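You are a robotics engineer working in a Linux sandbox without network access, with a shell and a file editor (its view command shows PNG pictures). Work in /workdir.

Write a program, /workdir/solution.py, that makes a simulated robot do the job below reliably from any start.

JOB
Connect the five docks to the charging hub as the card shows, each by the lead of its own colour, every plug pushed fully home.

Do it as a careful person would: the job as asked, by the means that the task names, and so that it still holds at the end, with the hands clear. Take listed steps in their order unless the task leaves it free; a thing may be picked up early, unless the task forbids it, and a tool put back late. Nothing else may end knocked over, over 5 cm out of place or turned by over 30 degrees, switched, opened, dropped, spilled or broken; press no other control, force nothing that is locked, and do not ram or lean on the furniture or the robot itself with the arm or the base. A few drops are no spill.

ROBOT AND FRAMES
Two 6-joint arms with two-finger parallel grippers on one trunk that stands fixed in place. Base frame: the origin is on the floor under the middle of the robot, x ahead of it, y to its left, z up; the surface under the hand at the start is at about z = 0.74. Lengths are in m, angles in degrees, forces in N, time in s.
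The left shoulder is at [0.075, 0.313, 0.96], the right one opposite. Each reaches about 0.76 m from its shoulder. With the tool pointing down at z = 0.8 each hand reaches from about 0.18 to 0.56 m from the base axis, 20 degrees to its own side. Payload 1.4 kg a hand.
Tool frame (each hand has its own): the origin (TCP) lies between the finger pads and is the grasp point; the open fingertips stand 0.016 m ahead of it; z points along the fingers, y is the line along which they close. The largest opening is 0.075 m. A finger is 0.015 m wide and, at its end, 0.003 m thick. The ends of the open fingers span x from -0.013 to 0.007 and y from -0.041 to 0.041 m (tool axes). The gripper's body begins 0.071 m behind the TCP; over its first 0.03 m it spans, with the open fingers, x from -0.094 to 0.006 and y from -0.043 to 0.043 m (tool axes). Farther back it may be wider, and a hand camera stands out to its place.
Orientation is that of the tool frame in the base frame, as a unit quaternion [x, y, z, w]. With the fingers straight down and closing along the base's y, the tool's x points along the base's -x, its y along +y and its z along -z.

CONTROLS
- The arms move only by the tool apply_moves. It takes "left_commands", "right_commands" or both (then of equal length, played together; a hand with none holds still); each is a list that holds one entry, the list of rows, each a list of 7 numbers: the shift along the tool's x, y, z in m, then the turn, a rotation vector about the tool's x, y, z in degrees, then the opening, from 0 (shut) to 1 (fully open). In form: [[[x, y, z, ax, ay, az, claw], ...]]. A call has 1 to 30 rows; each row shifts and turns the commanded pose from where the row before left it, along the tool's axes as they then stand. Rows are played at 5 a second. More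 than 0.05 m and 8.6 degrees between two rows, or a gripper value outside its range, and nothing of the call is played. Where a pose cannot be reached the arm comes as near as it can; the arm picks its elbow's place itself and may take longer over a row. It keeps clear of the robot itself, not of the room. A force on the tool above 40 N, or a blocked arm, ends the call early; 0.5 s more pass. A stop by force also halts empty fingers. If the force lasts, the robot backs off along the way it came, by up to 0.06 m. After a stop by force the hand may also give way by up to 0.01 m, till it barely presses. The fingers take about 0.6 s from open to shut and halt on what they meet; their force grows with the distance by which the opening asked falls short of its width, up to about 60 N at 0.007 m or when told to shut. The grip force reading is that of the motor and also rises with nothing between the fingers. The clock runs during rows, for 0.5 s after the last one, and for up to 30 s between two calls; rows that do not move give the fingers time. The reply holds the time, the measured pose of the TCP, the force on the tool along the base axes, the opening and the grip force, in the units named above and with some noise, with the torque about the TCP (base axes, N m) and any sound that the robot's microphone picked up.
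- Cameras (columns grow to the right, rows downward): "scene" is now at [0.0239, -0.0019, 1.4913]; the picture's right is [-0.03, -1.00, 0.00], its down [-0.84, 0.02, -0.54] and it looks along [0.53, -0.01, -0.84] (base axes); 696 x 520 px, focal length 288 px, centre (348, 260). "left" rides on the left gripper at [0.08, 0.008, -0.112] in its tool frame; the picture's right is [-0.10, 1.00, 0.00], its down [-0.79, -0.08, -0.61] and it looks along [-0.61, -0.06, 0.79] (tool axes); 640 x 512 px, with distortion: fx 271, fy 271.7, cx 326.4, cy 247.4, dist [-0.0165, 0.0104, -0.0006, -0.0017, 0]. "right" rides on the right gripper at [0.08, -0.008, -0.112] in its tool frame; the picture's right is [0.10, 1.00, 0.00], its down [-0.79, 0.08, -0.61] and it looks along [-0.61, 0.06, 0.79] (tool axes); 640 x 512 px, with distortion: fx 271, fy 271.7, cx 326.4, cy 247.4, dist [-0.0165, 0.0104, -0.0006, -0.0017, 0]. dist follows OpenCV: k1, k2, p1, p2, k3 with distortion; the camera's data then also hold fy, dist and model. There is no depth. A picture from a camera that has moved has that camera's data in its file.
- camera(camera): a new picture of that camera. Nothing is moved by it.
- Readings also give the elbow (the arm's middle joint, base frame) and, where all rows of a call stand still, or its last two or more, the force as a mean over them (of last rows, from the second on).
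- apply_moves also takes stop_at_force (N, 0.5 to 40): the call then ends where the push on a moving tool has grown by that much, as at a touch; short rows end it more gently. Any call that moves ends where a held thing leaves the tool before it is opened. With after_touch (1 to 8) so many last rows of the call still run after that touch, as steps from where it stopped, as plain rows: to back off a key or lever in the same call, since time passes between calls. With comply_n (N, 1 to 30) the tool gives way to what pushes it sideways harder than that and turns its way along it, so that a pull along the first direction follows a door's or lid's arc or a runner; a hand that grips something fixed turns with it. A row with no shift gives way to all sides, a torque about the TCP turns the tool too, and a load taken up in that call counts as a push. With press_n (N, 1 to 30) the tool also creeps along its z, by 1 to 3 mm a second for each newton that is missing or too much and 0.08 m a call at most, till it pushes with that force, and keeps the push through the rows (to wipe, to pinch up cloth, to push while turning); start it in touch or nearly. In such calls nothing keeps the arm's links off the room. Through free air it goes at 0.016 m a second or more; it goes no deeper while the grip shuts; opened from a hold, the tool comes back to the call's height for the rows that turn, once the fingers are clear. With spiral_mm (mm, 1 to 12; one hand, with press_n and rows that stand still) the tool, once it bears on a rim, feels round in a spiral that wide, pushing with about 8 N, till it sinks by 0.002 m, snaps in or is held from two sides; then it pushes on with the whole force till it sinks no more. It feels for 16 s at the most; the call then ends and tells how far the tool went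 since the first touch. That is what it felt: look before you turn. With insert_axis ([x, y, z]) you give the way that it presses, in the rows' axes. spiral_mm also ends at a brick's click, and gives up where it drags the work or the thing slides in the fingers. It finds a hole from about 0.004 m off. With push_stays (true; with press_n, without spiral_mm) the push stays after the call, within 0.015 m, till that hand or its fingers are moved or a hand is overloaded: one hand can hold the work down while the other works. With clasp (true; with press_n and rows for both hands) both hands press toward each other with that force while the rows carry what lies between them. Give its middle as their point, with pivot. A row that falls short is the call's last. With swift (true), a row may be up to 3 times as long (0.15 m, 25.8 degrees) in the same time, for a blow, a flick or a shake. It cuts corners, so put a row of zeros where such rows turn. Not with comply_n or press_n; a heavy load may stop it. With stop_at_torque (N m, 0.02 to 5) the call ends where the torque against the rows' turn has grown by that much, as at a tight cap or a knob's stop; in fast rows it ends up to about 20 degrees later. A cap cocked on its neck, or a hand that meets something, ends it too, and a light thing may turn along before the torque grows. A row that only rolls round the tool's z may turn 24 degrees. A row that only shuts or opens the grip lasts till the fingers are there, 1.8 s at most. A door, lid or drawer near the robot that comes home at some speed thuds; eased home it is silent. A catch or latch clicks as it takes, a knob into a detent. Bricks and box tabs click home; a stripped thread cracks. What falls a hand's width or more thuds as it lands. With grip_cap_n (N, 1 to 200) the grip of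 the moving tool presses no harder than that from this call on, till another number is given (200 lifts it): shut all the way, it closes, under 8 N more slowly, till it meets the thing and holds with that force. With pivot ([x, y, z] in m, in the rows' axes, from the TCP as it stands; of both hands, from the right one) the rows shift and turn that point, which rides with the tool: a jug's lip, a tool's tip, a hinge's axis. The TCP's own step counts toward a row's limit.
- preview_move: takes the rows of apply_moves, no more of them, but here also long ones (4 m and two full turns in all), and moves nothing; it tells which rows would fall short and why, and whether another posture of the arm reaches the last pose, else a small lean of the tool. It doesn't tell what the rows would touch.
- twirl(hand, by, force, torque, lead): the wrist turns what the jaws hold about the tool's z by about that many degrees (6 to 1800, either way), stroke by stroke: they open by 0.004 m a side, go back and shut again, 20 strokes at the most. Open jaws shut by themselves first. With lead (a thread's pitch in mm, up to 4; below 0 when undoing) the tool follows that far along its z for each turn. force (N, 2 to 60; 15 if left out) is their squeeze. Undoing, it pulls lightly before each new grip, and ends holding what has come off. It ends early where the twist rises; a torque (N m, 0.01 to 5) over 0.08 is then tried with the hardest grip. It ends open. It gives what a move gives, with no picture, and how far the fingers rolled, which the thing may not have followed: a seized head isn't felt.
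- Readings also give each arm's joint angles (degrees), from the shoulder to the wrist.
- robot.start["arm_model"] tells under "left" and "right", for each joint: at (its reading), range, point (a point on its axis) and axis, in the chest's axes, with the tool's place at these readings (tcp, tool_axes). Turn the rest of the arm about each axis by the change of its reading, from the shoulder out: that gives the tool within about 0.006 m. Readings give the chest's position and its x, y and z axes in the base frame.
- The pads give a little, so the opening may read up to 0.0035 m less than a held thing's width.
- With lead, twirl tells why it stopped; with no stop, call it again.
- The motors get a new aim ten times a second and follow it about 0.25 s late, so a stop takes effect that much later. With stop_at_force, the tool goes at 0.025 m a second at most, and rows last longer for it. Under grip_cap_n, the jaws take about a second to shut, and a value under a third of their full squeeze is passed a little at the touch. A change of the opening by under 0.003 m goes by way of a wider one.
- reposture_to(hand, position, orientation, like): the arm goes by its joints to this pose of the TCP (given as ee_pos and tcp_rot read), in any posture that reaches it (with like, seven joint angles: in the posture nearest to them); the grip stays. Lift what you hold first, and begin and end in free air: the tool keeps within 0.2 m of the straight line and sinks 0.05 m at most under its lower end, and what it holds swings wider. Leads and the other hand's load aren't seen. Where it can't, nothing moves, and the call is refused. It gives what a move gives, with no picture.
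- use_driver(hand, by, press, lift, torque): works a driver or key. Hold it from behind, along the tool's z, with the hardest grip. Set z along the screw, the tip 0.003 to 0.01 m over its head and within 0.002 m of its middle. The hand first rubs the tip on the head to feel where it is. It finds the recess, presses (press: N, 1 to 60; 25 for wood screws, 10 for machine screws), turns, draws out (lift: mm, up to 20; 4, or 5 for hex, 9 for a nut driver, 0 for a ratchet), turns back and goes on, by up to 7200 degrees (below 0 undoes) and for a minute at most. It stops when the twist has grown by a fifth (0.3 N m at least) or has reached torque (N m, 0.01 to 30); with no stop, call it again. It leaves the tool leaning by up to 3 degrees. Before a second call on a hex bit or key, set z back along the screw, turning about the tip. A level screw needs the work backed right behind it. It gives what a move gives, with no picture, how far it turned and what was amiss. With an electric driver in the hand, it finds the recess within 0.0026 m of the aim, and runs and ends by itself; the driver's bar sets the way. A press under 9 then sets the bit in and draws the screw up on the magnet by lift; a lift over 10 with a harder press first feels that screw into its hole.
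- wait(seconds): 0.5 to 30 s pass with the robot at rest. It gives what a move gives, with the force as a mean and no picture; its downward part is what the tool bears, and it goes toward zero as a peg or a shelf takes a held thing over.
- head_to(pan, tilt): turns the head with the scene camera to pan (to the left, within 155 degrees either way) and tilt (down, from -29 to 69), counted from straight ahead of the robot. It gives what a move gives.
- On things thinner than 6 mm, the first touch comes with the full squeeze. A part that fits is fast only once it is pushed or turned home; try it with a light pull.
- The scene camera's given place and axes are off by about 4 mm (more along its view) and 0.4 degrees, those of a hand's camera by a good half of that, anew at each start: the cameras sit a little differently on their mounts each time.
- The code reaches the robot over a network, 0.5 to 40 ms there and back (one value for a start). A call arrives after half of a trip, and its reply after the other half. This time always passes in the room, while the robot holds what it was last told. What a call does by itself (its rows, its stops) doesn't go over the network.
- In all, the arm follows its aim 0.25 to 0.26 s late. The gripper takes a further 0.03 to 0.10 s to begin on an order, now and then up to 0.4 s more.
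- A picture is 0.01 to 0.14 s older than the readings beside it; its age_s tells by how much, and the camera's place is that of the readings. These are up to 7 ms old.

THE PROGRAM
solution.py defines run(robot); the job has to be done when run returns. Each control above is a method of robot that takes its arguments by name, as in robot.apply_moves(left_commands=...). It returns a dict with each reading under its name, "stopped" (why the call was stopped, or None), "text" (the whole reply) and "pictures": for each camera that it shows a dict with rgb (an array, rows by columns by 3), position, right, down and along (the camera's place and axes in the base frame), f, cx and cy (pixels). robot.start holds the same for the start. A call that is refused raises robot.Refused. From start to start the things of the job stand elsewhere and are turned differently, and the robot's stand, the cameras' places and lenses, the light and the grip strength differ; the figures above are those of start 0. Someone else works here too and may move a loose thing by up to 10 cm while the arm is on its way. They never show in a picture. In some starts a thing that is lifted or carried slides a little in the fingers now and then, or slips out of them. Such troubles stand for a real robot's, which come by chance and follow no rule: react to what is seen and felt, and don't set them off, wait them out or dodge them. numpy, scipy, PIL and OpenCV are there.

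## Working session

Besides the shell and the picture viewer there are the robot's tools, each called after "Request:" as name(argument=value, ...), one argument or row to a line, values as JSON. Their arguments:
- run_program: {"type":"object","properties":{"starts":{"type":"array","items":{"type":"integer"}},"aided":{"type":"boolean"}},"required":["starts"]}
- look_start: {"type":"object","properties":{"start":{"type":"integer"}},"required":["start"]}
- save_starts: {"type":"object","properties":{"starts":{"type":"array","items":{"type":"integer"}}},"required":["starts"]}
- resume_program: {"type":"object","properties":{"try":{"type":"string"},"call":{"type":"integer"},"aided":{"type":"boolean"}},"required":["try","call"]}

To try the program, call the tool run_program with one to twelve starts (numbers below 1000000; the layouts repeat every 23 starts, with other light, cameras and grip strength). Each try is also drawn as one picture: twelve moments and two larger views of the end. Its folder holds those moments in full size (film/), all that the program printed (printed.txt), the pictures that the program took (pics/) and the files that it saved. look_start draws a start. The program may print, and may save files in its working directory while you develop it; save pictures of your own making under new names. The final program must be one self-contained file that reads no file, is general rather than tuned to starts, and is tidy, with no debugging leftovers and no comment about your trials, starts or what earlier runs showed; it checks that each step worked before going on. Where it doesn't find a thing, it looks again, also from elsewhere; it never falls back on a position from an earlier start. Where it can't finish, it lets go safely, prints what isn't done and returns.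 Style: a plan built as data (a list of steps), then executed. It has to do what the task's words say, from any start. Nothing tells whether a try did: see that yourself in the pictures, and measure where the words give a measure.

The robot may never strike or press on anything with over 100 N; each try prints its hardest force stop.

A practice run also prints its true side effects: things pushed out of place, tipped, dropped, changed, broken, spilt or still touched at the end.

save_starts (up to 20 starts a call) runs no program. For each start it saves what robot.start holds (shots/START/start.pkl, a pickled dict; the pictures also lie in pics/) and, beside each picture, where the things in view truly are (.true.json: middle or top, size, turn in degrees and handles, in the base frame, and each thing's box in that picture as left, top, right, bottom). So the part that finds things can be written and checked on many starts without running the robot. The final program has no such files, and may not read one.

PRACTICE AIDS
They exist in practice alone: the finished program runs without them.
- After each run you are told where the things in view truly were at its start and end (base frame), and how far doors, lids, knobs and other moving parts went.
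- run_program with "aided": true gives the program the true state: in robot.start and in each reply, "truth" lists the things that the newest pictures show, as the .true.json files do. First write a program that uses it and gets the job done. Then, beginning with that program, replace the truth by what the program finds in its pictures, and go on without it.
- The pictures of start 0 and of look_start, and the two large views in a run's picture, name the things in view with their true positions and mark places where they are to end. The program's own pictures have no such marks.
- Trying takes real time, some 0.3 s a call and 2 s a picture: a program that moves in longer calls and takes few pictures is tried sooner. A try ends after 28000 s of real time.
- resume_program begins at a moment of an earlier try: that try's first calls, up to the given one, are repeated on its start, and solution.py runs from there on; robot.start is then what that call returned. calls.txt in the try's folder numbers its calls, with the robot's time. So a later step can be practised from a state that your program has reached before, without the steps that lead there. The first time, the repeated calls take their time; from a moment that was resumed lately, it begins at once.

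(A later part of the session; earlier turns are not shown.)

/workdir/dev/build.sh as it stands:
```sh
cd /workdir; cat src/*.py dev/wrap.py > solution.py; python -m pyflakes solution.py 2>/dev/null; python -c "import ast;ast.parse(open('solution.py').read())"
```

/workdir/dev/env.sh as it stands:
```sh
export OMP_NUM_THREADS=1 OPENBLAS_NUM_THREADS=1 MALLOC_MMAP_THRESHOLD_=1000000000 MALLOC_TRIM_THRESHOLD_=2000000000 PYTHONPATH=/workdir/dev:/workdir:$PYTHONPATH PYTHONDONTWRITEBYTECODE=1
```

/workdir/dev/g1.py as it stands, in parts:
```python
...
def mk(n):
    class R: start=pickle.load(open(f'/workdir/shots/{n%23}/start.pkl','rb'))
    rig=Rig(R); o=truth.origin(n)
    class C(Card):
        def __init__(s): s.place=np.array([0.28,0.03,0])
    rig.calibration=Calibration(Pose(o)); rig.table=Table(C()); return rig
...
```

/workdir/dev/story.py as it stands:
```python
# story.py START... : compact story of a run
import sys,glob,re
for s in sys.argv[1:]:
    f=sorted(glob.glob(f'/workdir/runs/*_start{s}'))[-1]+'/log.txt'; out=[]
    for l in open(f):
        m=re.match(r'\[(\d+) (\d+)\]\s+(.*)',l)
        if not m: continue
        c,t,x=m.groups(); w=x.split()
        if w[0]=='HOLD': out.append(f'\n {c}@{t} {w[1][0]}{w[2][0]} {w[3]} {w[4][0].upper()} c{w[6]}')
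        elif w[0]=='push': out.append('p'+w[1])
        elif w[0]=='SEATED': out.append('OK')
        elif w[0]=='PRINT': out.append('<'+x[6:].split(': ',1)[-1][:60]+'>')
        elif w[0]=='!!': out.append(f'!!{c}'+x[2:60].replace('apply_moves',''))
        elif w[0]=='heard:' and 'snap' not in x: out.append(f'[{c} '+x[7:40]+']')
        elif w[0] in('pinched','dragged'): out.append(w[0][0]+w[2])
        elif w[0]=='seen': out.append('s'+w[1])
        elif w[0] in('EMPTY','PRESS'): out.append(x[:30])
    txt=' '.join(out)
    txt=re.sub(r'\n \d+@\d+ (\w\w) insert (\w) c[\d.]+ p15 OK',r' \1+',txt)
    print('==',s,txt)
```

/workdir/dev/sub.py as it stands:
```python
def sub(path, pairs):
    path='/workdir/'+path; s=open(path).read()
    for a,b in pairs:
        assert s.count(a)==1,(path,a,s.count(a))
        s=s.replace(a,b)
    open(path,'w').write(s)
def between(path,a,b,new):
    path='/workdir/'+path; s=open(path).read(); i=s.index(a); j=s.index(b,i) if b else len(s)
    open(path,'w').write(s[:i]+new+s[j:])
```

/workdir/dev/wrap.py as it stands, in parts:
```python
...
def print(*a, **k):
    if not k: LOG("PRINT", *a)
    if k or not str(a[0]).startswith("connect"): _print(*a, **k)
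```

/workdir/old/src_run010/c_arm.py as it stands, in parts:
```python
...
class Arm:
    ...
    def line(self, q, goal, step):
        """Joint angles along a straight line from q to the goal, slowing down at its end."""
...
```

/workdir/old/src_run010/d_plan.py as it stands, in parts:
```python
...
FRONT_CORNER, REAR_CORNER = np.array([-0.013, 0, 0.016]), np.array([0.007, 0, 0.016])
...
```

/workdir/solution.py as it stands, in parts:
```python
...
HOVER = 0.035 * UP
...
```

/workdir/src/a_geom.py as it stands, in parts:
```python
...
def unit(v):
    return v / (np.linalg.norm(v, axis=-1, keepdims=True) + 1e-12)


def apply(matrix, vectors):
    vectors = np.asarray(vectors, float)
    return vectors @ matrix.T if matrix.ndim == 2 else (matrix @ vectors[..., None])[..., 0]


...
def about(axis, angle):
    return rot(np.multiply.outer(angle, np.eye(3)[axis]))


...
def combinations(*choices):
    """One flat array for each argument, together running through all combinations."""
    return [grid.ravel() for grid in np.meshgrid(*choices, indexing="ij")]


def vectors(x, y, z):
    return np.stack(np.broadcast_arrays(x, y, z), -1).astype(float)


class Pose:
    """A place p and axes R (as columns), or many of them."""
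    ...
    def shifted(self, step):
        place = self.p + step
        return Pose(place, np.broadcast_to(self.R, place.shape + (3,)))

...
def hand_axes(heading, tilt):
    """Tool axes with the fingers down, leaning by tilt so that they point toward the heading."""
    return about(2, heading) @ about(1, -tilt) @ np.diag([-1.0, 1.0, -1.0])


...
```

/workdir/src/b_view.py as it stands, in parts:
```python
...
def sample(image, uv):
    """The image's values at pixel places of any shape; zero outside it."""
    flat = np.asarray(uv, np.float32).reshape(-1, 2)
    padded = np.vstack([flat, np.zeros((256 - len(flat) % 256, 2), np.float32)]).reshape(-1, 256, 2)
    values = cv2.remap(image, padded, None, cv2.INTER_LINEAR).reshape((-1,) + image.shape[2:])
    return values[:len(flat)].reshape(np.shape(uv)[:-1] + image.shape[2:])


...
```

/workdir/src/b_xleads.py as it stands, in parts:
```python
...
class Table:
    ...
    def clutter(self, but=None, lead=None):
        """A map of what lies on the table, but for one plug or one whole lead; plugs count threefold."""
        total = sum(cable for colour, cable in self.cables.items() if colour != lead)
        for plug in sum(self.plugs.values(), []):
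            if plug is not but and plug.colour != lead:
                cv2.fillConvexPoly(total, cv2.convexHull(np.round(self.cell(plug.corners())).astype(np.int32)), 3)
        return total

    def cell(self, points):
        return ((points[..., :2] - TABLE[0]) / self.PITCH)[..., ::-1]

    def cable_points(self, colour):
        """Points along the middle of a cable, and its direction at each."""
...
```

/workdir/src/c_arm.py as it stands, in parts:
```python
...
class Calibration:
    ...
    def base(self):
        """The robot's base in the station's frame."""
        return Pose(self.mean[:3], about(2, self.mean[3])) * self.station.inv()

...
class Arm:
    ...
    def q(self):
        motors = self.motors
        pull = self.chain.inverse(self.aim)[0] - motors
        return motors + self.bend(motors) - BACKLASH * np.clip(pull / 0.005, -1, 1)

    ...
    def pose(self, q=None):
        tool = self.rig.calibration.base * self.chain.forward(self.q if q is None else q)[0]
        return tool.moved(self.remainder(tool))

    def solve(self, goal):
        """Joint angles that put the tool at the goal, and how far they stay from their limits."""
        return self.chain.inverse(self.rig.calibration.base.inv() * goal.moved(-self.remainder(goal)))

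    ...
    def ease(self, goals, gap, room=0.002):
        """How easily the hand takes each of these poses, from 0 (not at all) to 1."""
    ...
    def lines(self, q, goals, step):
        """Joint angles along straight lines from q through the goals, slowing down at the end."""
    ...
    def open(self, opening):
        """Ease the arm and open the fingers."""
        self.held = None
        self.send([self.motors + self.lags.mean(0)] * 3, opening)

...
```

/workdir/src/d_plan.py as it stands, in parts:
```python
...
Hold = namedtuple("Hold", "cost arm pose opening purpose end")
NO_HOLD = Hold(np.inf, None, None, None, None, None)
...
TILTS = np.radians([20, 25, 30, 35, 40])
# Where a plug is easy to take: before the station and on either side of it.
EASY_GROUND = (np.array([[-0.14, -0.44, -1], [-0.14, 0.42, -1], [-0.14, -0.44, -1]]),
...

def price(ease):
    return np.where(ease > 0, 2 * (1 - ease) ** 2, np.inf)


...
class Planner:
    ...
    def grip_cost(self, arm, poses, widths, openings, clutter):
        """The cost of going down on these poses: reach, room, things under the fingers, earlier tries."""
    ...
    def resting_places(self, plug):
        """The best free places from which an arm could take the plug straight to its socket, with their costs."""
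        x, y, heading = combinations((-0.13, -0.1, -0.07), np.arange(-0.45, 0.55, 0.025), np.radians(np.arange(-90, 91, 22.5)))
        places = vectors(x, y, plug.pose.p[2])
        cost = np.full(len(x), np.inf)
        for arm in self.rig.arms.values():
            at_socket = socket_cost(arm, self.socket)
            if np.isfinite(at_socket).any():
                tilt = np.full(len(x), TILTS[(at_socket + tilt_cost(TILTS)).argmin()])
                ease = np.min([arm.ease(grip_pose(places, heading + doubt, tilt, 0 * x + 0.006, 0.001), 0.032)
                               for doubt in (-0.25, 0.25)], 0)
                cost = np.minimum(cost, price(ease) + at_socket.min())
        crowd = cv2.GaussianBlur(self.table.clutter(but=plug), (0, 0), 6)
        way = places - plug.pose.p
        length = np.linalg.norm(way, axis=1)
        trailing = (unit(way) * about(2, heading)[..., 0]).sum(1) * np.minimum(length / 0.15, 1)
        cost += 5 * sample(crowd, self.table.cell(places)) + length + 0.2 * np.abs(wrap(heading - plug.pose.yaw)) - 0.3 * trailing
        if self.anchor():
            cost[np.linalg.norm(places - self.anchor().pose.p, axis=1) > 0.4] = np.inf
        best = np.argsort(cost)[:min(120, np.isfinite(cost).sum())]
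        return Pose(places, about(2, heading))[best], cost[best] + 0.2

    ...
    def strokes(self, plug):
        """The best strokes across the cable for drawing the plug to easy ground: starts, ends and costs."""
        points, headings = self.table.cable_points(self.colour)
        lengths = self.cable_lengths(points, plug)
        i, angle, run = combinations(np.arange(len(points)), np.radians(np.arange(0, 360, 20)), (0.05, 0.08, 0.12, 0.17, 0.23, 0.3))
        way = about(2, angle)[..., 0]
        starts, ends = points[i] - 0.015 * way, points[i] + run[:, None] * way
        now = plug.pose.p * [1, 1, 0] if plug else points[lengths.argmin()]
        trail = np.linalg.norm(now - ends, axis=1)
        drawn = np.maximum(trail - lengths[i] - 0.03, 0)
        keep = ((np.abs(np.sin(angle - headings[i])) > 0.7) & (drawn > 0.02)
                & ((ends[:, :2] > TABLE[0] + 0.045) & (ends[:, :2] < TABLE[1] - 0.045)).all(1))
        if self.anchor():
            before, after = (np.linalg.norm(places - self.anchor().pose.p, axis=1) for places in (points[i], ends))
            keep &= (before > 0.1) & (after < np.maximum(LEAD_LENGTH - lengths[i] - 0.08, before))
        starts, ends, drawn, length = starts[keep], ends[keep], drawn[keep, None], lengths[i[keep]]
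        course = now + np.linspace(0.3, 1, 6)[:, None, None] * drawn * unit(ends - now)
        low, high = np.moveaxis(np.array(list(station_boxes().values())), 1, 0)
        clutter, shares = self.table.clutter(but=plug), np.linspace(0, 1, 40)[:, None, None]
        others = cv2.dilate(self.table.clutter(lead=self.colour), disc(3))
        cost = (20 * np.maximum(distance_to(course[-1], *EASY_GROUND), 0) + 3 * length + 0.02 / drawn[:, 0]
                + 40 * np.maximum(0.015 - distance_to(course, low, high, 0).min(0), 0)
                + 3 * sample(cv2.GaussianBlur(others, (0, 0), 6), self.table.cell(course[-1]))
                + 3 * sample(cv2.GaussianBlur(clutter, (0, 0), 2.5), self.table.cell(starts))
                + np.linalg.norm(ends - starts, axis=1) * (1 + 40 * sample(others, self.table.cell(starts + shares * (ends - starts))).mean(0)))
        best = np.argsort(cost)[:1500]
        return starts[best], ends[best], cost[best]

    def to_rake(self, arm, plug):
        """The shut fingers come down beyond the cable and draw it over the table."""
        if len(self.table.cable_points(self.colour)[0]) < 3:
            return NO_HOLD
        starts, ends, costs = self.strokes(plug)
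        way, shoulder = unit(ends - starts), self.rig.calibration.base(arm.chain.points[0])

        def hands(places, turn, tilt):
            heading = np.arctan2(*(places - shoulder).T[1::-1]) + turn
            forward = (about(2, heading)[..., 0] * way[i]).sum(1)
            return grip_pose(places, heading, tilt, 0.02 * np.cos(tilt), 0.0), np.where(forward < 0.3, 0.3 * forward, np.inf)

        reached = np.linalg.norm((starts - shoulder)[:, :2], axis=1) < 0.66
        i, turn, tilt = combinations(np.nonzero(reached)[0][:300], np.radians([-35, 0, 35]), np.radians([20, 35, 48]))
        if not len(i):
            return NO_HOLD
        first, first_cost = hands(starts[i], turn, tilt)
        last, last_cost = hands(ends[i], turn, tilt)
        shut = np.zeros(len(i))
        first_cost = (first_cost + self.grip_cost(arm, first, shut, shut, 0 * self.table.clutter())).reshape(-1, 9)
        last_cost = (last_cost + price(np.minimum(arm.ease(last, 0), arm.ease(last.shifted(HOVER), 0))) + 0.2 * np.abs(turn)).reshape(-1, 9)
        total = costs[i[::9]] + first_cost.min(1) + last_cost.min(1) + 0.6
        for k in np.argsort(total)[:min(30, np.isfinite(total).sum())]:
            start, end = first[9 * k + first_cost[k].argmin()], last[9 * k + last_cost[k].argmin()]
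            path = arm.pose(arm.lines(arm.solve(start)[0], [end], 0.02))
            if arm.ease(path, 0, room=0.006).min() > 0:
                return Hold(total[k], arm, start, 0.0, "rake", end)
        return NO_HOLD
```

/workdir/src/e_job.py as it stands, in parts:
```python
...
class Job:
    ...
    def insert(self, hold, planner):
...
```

View /workdir/dev/v.png

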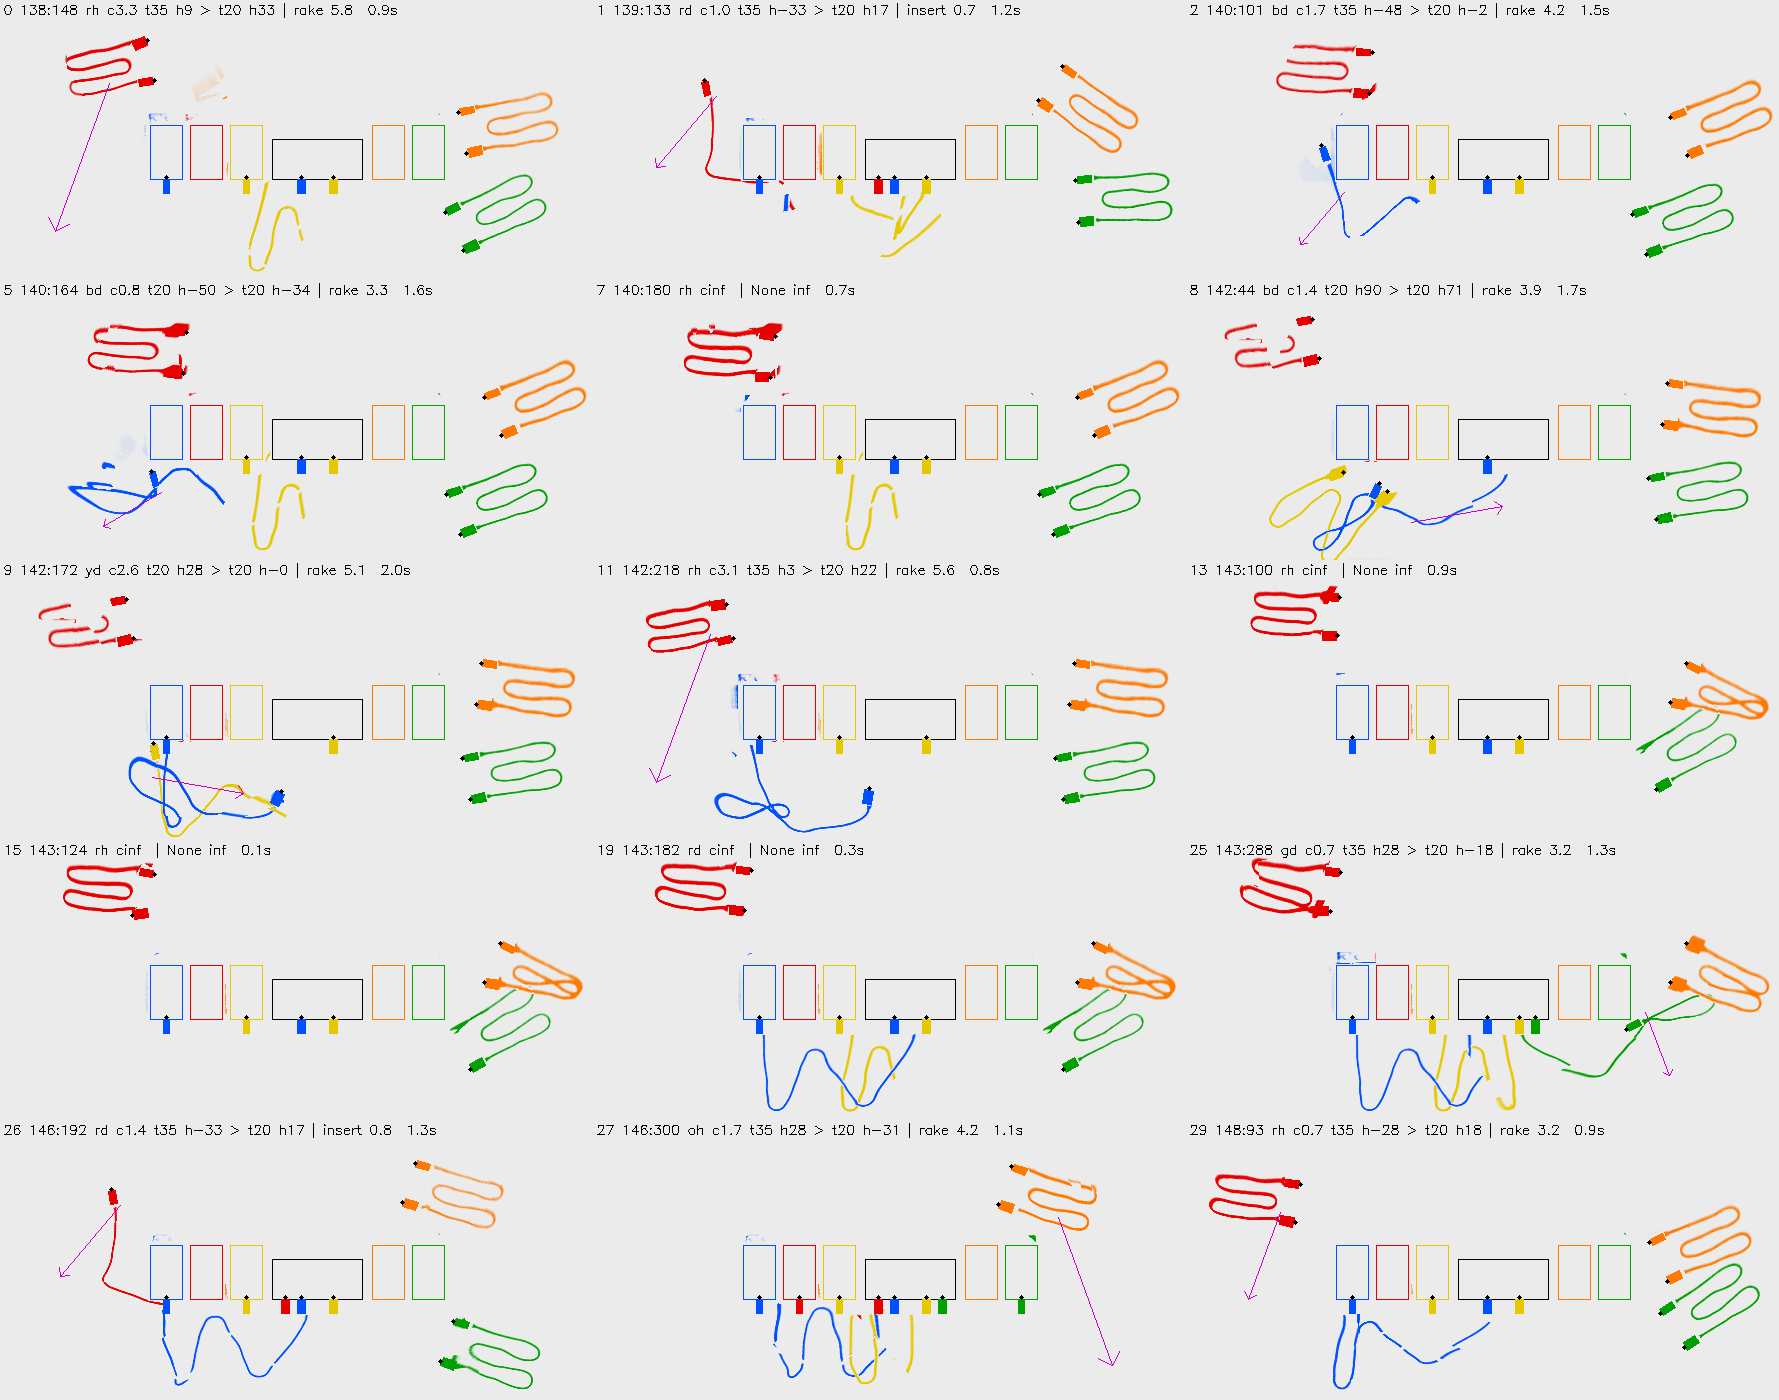

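```bash
cd /workdir; . dev/env.sh; cat > dev/r2.py <<'E'
from g1 import *
rig=mk(5); arm=rig.arms['left']; sh=rig.calibration.base(arm.chain.points[0]); print(sh, np.degrees(arm.chain.limits).round())
r=np.arange(0.5,0.72,0.005); h=np.radians(15)
for roll in (0,45,-45,90,-90):
  for tilt in (30,35,42,45,50,55,60):
    R=hand_axes(h,np.radians(tilt))@about(2,np.radians(roll))
    cs=np.array([(x,y,0.016) for x in(-0.013,0.007) for y in (-0.003,0.003)])@R.T; c=cs[cs[:,2].argmin()]
    P=Pose(vectors(sh[0]+r*np.cos(h),sh[1]+r*np.sin(h),0)-c,np.broadcast_to(R,(len(r),3,3)))
    e=np.minimum(arm.ease(P,0),arm.ease(P.shifted(HOVER),0)); q,m=arm.solve(P)
    print(roll,tilt,'reach %.3f'%(r[e>0].max() if (e>0).any() else 0),'kin %.3f'%(r[m>0.04].max() if (m>0.04).any() else 0),'max ease %.2f'%e.max(),np.degrees(q[m>0.04][-1]).round() if (m>0.04).any() else '')
E
cd dev; python r2.py
```

```text
[-0.42    0.3699  0.1791] [[-148.  173.]
 [ -88.  118.]
 [  20.  175.]
 [ -88.   88.]
 [   2.  178.]
 [-118.  118.]]
0 30 reach 0.615 kin 0.615 max ease 1.00 [-15.  80.  29.  41.  90.  -0.]
0 35 reach 0.635 kin 0.635 max ease 1.00 [-15.  80.  32.  34.  90.  -0.]
0 42 reach 0.665 kin 0.665 max ease 0.50 [-15.  82.  29.  26.  90.  -0.]
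0 45 reach 0.590 kin 0.675 max ease 0.11 [-15.  82.  32.  21.  90.  -0.]
0 50 reach 0.000 kin 0.695 max ease 0.00 [-15.  85.  29.  16.  90.  -0.]
0 55 reach 0.000 kin 0.710 max ease 0.00 [-15.  86.  31.   8.  90.  -0.]
0 60 reach 0.000 kin 0.715 max ease 0.00 [-15.  83.  41.  -4.  90.  -0.]
45 30 reach 0.625 kin 0.625 max ease 1.00 [-12.  80.  30.  40.  92. -42.]
45 35 reach 0.645 kin 0.645 max ease 1.00 [-12.  81.  31.  33.  92. -42.]
45 42 reach 0.675 kin 0.675 max ease 1.00 [-12.  85.  27.  27.  92. -43.]
45 45 reach 0.685 kin 0.685 max ease 0.99 [-12.  85.  28.  22.  92. -43.]
45 50 reach 0.700 kin 0.700 max ease 0.41 [-12.  85.  31.  14.  93. -43.]
45 55 reach 0.000 kin 0.715 max ease 0.00 [-12.  87.  31.   7.  93. -43.]
45 60 reach 0.000 kin 0.715 max ease 0.00 [-12.  82.  45.  -7.  93. -43.]
-45 30 reach 0.625 kin 0.625 max ease 1.00 [-18.  80.  30.  40.  88.  42.]
-45 35 reach 0.645 kin 0.645 max ease 1.00 [-18.  81.  31.  33.  88.  42.]
-45 42 reach 0.675 kin 0.675 max ease 1.00 [-18.  85.  27.  27.  88.  43.]
-45 45 reach 0.685 kin 0.685 max ease 0.99 [-18.  85.  28.  22.  88.  43.]
-45 50 reach 0.700 kin 0.700 max ease 0.41 [-18.  85.  31.  14.  87.  43.]
-45 55 reach 0.000 kin 0.715 max ease 0.00 [-18.  87.  31.   7.  87.  43.]
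-45 60 reach 0.000 kin 0.715 max ease 0.00 [-18.  82.  45.  -7.  87.  43.]
90 30 reach 0.655 kin 0.655 max ease 1.00 [-10.  83.  29.  38.  93. -86.]
90 35 reach 0.675 kin 0.675 max ease 1.00 [-10.  85.  27.  33.  93. -86.]
90 42 reach 0.700 kin 0.700 max ease 1.00 [-10.  89.  24.  25.  93. -86.]
90 45 reach 0.705 kin 0.705 max ease 1.00 [-10.  86.  32.  17.  94. -86.]
90 50 reach 0.715 kin 0.715 max ease 0.80 [-10.  86.  36.   8.  94. -87.]
90 55 reach 0.715 kin 0.715 max ease 0.40 [-10.  83.  47.  -4.  94. -87.]
90 60 reach 0.000 kin 0.715 max ease 0.00 [-10.  82.  53. -15.  95. -87.]
-90 30 reach 0.655 kin 0.655 max ease 1.00 [-20.  83.  29.  39.  87.  86.]
-90 35 reach 0.675 kin 0.675 max ease 1.00 [-20.  85.  27.  33.  87.  86.]
-90 42 reach 0.700 kin 0.700 max ease 1.00 [-20.  89.  24.  25.  87.  86.]
-90 45 reach 0.705 kin 0.705 max ease 1.00 [-20.  86.  32.  17.  86.  86.]
-90 50 reach 0.715 kin 0.715 max ease 0.81 [-20.  86.  36.   8.  86.  87.]
-90 55 reach 0.715 kin 0.715 max ease 0.40 [-20.  83.  47.  -4.  86.  87.]
-90 60 reach 0.000 kin 0.715 max ease 0.00 [-20.  82.  53. -15.  85.  87.]
```

```bash
cd /workdir; . dev/env.sh; python - <<'E'
import sys; sys.path.insert(0,'dev')
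from sub import *
between('src/d_plan.py','    def to_rake(',None,'''    def to_rake(self, arm, plug):
        """The shut fingers come down beyond the cable and draw it over the table."""
        if len(self.table.cable_points(self.colour)[0]) < 3:
            return NO_HOLD
        starts, ends, costs = self.strokes(plug)
        shoulder, count, best = self.rig.calibration.base(arm.chain.points[0]), len(RAKE_POSTURES), NO_HOLD
        near = np.nonzero(np.linalg.norm(starts - shoulder, axis=1) < 0.72)[0][:1500]
        change = np.abs(RAKE_POSTURES[:, None] - RAKE_POSTURES) @ [0.2, 0, 0.3] + 0.2 * np.abs(RAKE_POSTURES[:, 2:])
        for some in np.split(near, np.arange(100, len(near), 100)):
            if not len(some) or costs[some[0]] > best.cost:
                break
            i, posture = combinations(some, np.arange(count))
            way, shut = unit(ends[i] - starts[i]), np.zeros(len(i))
            first, last = (rake_pose(places[i], shoulder, *RAKE_POSTURES[posture].T) for places in (starts, ends))
            first_cost = self.grip_cost(arm, first, shut, shut, 0 * self.table.clutter())
            last_cost = price(np.minimum(arm.ease(last, 0), arm.ease(last.shifted(HOVER), 0)))
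            for poses, cost in ((first, first_cost), (last, last_cost)):
                forward = (unit(poses.R[..., 2] * [1, 1, 0]) * way).sum(1)
                cost += np.where(forward < 0.3, 0.3 * (1 + forward), np.inf)
            total = (costs[some, None, None] + first_cost.reshape(-1, count, 1) + last_cost.reshape(-1, 1, count) + change)
            total = total.reshape(len(some), -1)
            for k in np.argsort(total.min(1))[:10]:
                start, end = (poses[count * k + j] for poses, j in zip((first, last), divmod(total[k].argmin(), count)))
                if total[k].min() < best.cost and arm.ease(arm.pose(arm.lines(arm.solve(start)[0], [end], 0.02)), 0, 0.006).all():
                    best = Hold(total[k].min(), arm, start, 0.0, "rake", end)
        return best
''')
sub('src/d_plan.py',[
('''        best = np.argsort(cost)[:1500]
''','''        best = np.argsort(cost)
'''),
('''def price(''','''def rake_pose(point, shoulder, turn, tilt, roll):
    """The shut hand with the lowest edge of its fingertips on the table at the point."""
    axes = hand_axes(np.arctan2(*(point - shoulder).T[1::-1]) + turn, tilt) @ about(2, roll)
    edge = np.where(roll[:, None] == 0, REAR_CORNER, (FRONT_CORNER + REAR_CORNER) / 2)
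    return Pose(point * [1, 1, 0] - apply(axes, edge), axes)


def price('''),
('''# Where a plug is easy''','''# The hand's turn from the line to its shoulder, its tilt and its roll; rolled, it reaches farthest.
RAKE_POSTURES = np.radians([(turn, tilt, 0) for turn in (-35, 0, 35) for tilt in (20, 32, 42)] + [(0, 44, -90), (0, 44, 90)])
# Where a plug is easy'''),
])
E
cd dev; time python r1.py 0 2 7 11 13 15 19 27 29
```

```text
real	0m13.480s
user	0m12.263s
sys	0m1.144s
```

View /workdir/dev/v.png

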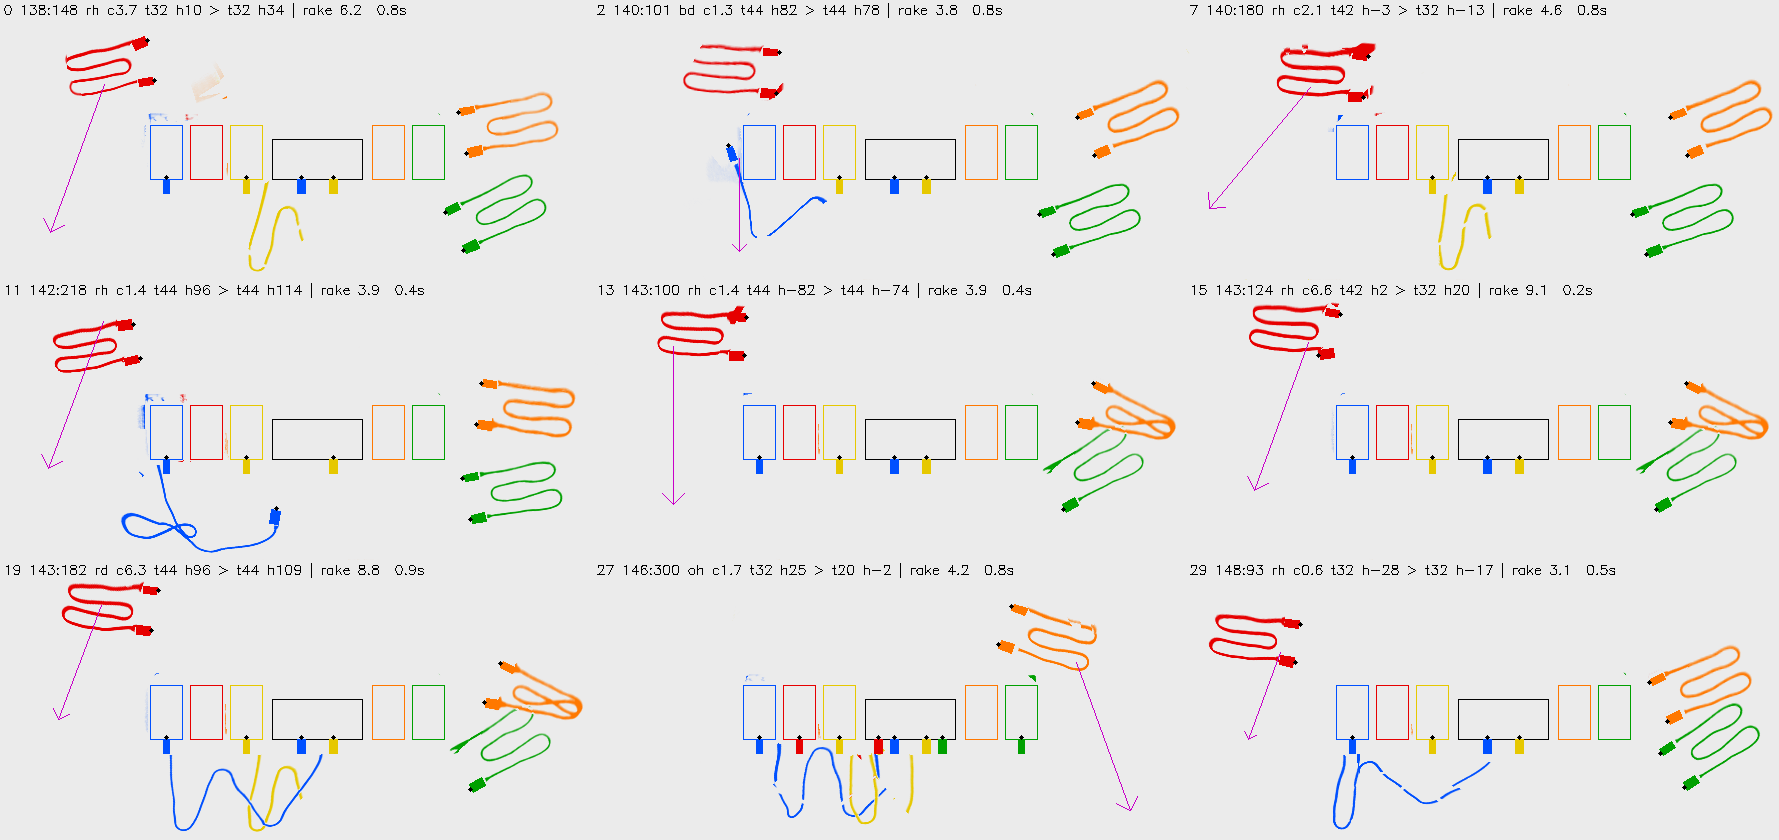

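```bash
cd /workdir; . dev/env.sh; python - <<'E'
import sys; sys.path.insert(0,'dev')
from sub import *
sub('src/d_plan.py',[
('''        i, angle, run = combinations(np.arange(len(points)), np.radians(np.arange(0, 360, 20)), (0.05, 0.08, 0.12, 0.17, 0.23, 0.3))
''','''        i, angle, run = combinations(np.nonzero(self.table.plainly_cable(self.colour, points, headings))[0],
                                     np.radians(np.arange(0, 360, 20)), (0.05, 0.08, 0.12, 0.17, 0.23, 0.3))
'''),
('''        if len(self.table.cable_points(self.colour)[0]) < 3:
            return NO_HOLD
''','''        if not self.table.plainly_cable(self.colour, *self.table.cable_points(self.colour)).any():
            return NO_HOLD
'''),
])
open('/workdir/src/b_xleads.py','a').write('''
    def plainly_cable(self, colour, points, headings):
        """At which of these points the colour runs on in a narrow line."""
        smooth = cv2.GaussianBlur(self.cables[colour], (0, 0), 0.8)
        along, across = (np.array([sample(smooth, self.cell(points + step * about(2, headings)[..., axis]))
                                   for step in (-0.009, 0.009)]) for axis in (0, 1))
        return along.min(0) > across.max(0) + 0.25
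''')
E
sed -i "s/elif w\[0\] in('pinched','dragged'): out.append(w\[0\]\[0\]+w\[2\])/elif w[0] in('raked','aside'): out.append(w[0])/" dev/story.py
cd dev; python r1.py 2 5 8 9 25 26 ; cd ..; sh dev/build.sh
```

```text
(no output)
```

View /workdir/dev/v.png

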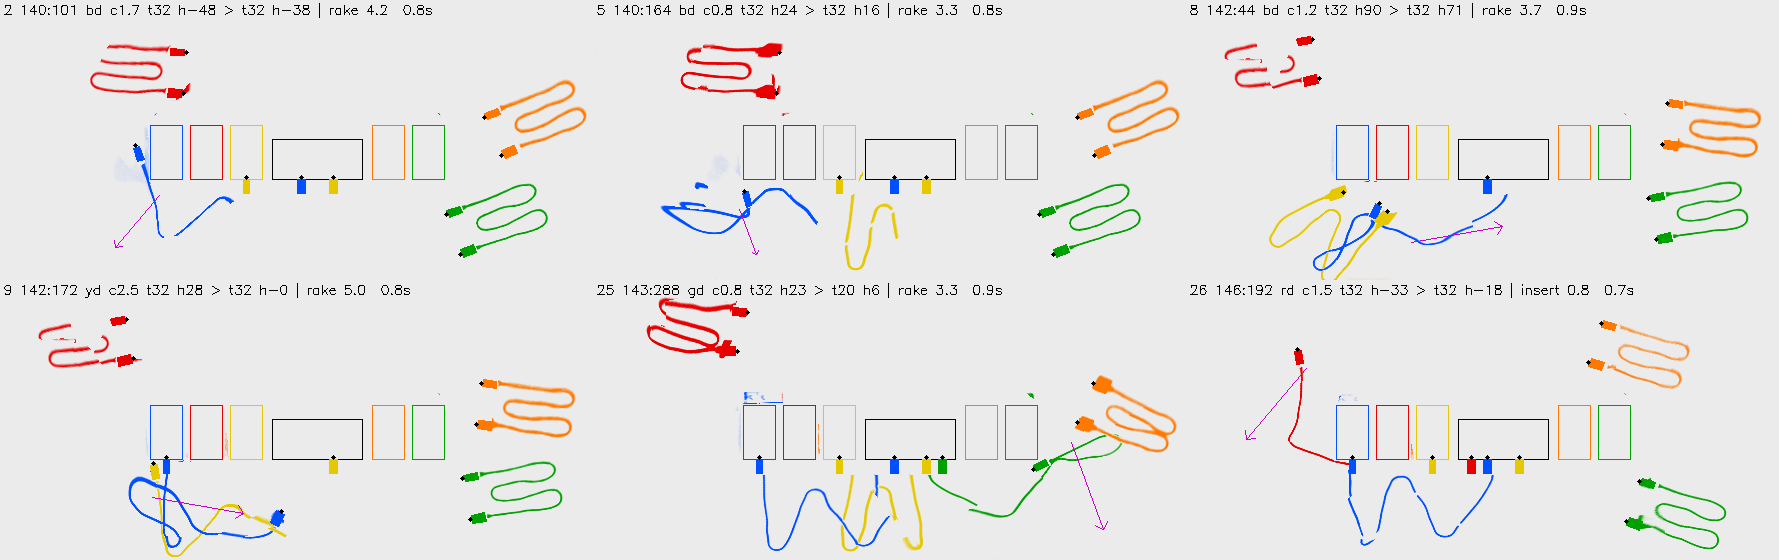

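Request:
run_program(
  starts=[163,166,171],
)

```text
start 163: the program ran to its end; ended at 765 s after 431 calls; force stops 0; side effects: none; picture: runs/014_start163/film.png
truly, at the start (base frame, m): blue charging lead middle [0.551, 0.352, 0.742]; blue hub plug middle [0.506, 0.249, 0.746], turned 178.0 degrees; blue dock plug middle [0.59, 0.248, 0.746], turned 178.0 degrees; red charging lead middle [0.754, 0.26, 0.742]; red hub plug middle [0.704, 0.159, 0.746], turned 176.0 degrees; yellow charging lead middle [0.415, 0.387, 0.742]; yellow hub plug middle [0.385, 0.279, 0.746], turned -174.0 degrees; yellow dock plug middle [0.468, 0.289, 0.746], turned -174.0 degrees; green charging lead middle [0.461, -0.502, 0.742]; green hub plug middle [0.385, -0.419, 0.746], turned 20.0 degrees; green dock plug middle [0.464, -0.39, 0.746], turned 20.0 degrees; orange charging lead middle [0.662, -0.578, 0.742]; orange hub plug middle [0.583, -0.498, 0.746], turned 23.0 degrees; orange dock plug middle [0.661, -0.467, 0.746], turned 23.0 degrees; cordless milk whisk middle [0.609, 0.022, 0.872], turned -90.0 degrees; cordless wine opener middle [0.609, -0.342, 0.875], turned -90.0 degrees
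truly, at the end (base frame, m): blue charging lead middle [0.431, 0.044, 0.75]; blue hub plug middle [0.52, -0.088, 0.77], turned -91.0 degrees; blue dock plug middle [0.519, 0.181, 0.77], turned -88.0 degrees; red charging lead middle [0.483, 0.102, 0.746]; red hub plug middle [0.52, -0.056, 0.77], turned -90.0 degrees; yellow charging lead middle [0.419, -0.076, 0.748]; yellow hub plug middle [0.52, -0.152, 0.77], turned -90.0 degrees; yellow dock plug middle [0.521, 0.022, 0.77], turned -89.0 degrees; green charging lead middle [0.419, -0.259, 0.748]; green hub plug middle [0.52, -0.184, 0.77], turned -90.0 degrees; green dock plug middle [0.521, -0.342, 0.77], turned -91.0 degrees; orange charging lead middle [0.418, -0.207, 0.75]; orange hub plug middle [0.52, -0.121, 0.77], turned -88.0 degrees; orange dock plug middle [0.519, -0.262, 0.77], turned -90.0 degrees; cordless wine opener middle [0.609, -0.342, 0.875], turned -90.0 degrees; cordless flashlight middle [0.609, -0.262, 0.854], turned -90.0 degrees
Not connected: the red dock plug

start 166: the program ran to its end; ended at 549 s after 283 calls; force stops 0; side effects: none; picture: runs/014_start166/film.png
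truly, at the start (base frame, m): blue charging lead middle [0.514, 0.452, 0.742]; blue hub plug middle [0.449, 0.361, 0.746], turned 166.0 degrees; blue dock plug middle [0.53, 0.342, 0.746], turned 166.0 degrees; red charging lead middle [0.747, 0.365, 0.742]; red hub plug middle [0.697, 0.264, 0.746], turned 176.0 degrees; red dock plug middle [0.781, 0.26, 0.746], turned 176.0 degrees; yellow charging lead middle [0.382, 0.26, 0.742]; yellow hub plug middle [0.32, 0.167, 0.746], turned 168.0 degrees; yellow dock plug middle [0.402, 0.149, 0.746], turned 168.0 degrees; green charging lead middle [0.477, -0.457, 0.742]; green hub plug middle [0.386, -0.386, 0.746], turned 31.0 degrees; green dock plug middle [0.461, -0.347, 0.746], turned 31.0 degrees; orange charging lead middle [0.558, -0.528, 0.744]; orange hub plug middle [0.552, -0.417, 0.746], turned -10.0 degrees; orange dock plug middle [0.628, -0.449, 0.746], turned -26.0 degrees; cordless flashlight middle [0.559, -0.212, 0.854], turned -90.0 degrees
truly, at the end (base frame, m): blue charging lead middle [0.377, 0.094, 0.75]; blue hub plug middle [0.47, -0.038, 0.77], turned -90.0 degrees; blue dock plug middle [0.469, 0.231, 0.77], turned -88.0 degrees; red charging lead middle [0.368, 0.115, 0.752]; red hub plug middle [0.47, -0.006, 0.77], turned -91.0 degrees; red dock plug middle [0.469, 0.152, 0.77], turned -89.0 degrees; yellow charging lead middle [0.365, -0.017, 0.748]; yellow hub plug middle [0.47, -0.102, 0.77], turned -90.0 degrees; yellow dock plug middle [0.471, 0.072, 0.77], turned -89.0 degrees; green charging lead middle [0.362, -0.225, 0.749]; green hub plug middle [0.47, -0.134, 0.77], turned -89.0 degrees; green dock plug middle [0.471, -0.292, 0.77], turned -90.0 degrees; orange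 charging lead middle [0.369, -0.163, 0.749]; orange hub plug middle [0.47, -0.07, 0.77], turned -90.0 degrees; orange dock plug middle [0.469, -0.212, 0.77], turned -89.0 degrees; cordless wine opener middle [0.559, -0.292, 0.875], turned -90.0 degrees
Not connected: nothing

start 171: the program ran to its end; ended at 610 s after 321 calls; force stops 0; side effects: none; picture: runs/014_start171/film.png
truly, at the start (base frame, m): blue charging lead middle [0.434, 0.321, 0.744]; blue hub plug middle [0.363, 0.21, 0.746], turned -174.0 degrees; blue dock plug middle [0.446, 0.22, 0.746], turned -174.0 degrees; red charging lead middle [0.699, 0.454, 0.742]; red hub plug middle [0.642, 0.357, 0.746], turned 172.0 degrees; red dock plug middle [0.726, 0.346, 0.746], turned 172.0 degrees; yellow charging lead middle [0.38, 0.403, 0.742]; yellow hub plug middle [0.357, 0.293, 0.746], turned -170.0 degrees; yellow dock plug middle [0.44, 0.308, 0.746], turned -170.0 degrees; green charging lead middle [0.483, -0.504, 0.742]; green hub plug middle [0.39, -0.441, 0.746], turned 34.0 degrees; green dock plug middle [0.46, -0.394, 0.746], turned 34.0 degrees; orange charging lead middle [0.601, -0.487, 0.742]; orange hub plug middle [0.522, -0.408, 0.746], turned 23.0 degrees; orange dock plug middle [0.599, -0.376, 0.746], turned 23.0 degrees; cordless wine opener middle [0.559, -0.292, 0.875], turned -90.0 degrees
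truly, at the end (base frame, m): blue charging lead middle [0.373, 0.132, 0.749]; blue hub plug middle [0.47, -0.038, 0.77], turned -92.0 degrees; blue dock plug middle [0.469, 0.232, 0.77], turned -90.0 degrees; red charging lead middle [0.365, 0.121, 0.754]; red hub plug middle [0.47, -0.006, 0.77], turned -91.0 degrees; red dock plug middle [0.469, 0.152, 0.77], turned -90.0 degrees; yellow charging lead middle [0.328, -0.002, 0.752]; yellow hub plug middle [0.47, -0.102, 0.77], turned -91.0 degrees; yellow dock plug middle [0.471, 0.072, 0.77], turned -90.0 degrees; green charging lead middle [0.371, -0.211, 0.749]; green hub plug middle [0.47, -0.134, 0.77], turned -89.0 degrees; green dock plug middle [0.471, -0.292, 0.77], turned -90.0 degrees; orange charging lead middle [0.372, -0.177, 0.751]; orange hub plug middle [0.47, -0.07, 0.77], turned -90.0 degrees; orange dock plug middle [0.469, -0.212, 0.77], turned -88.0 degrees; cordless wine opener middle [0.559, -0.292, 0.875], turned -90.0 degrees
Not connected: nothing
```

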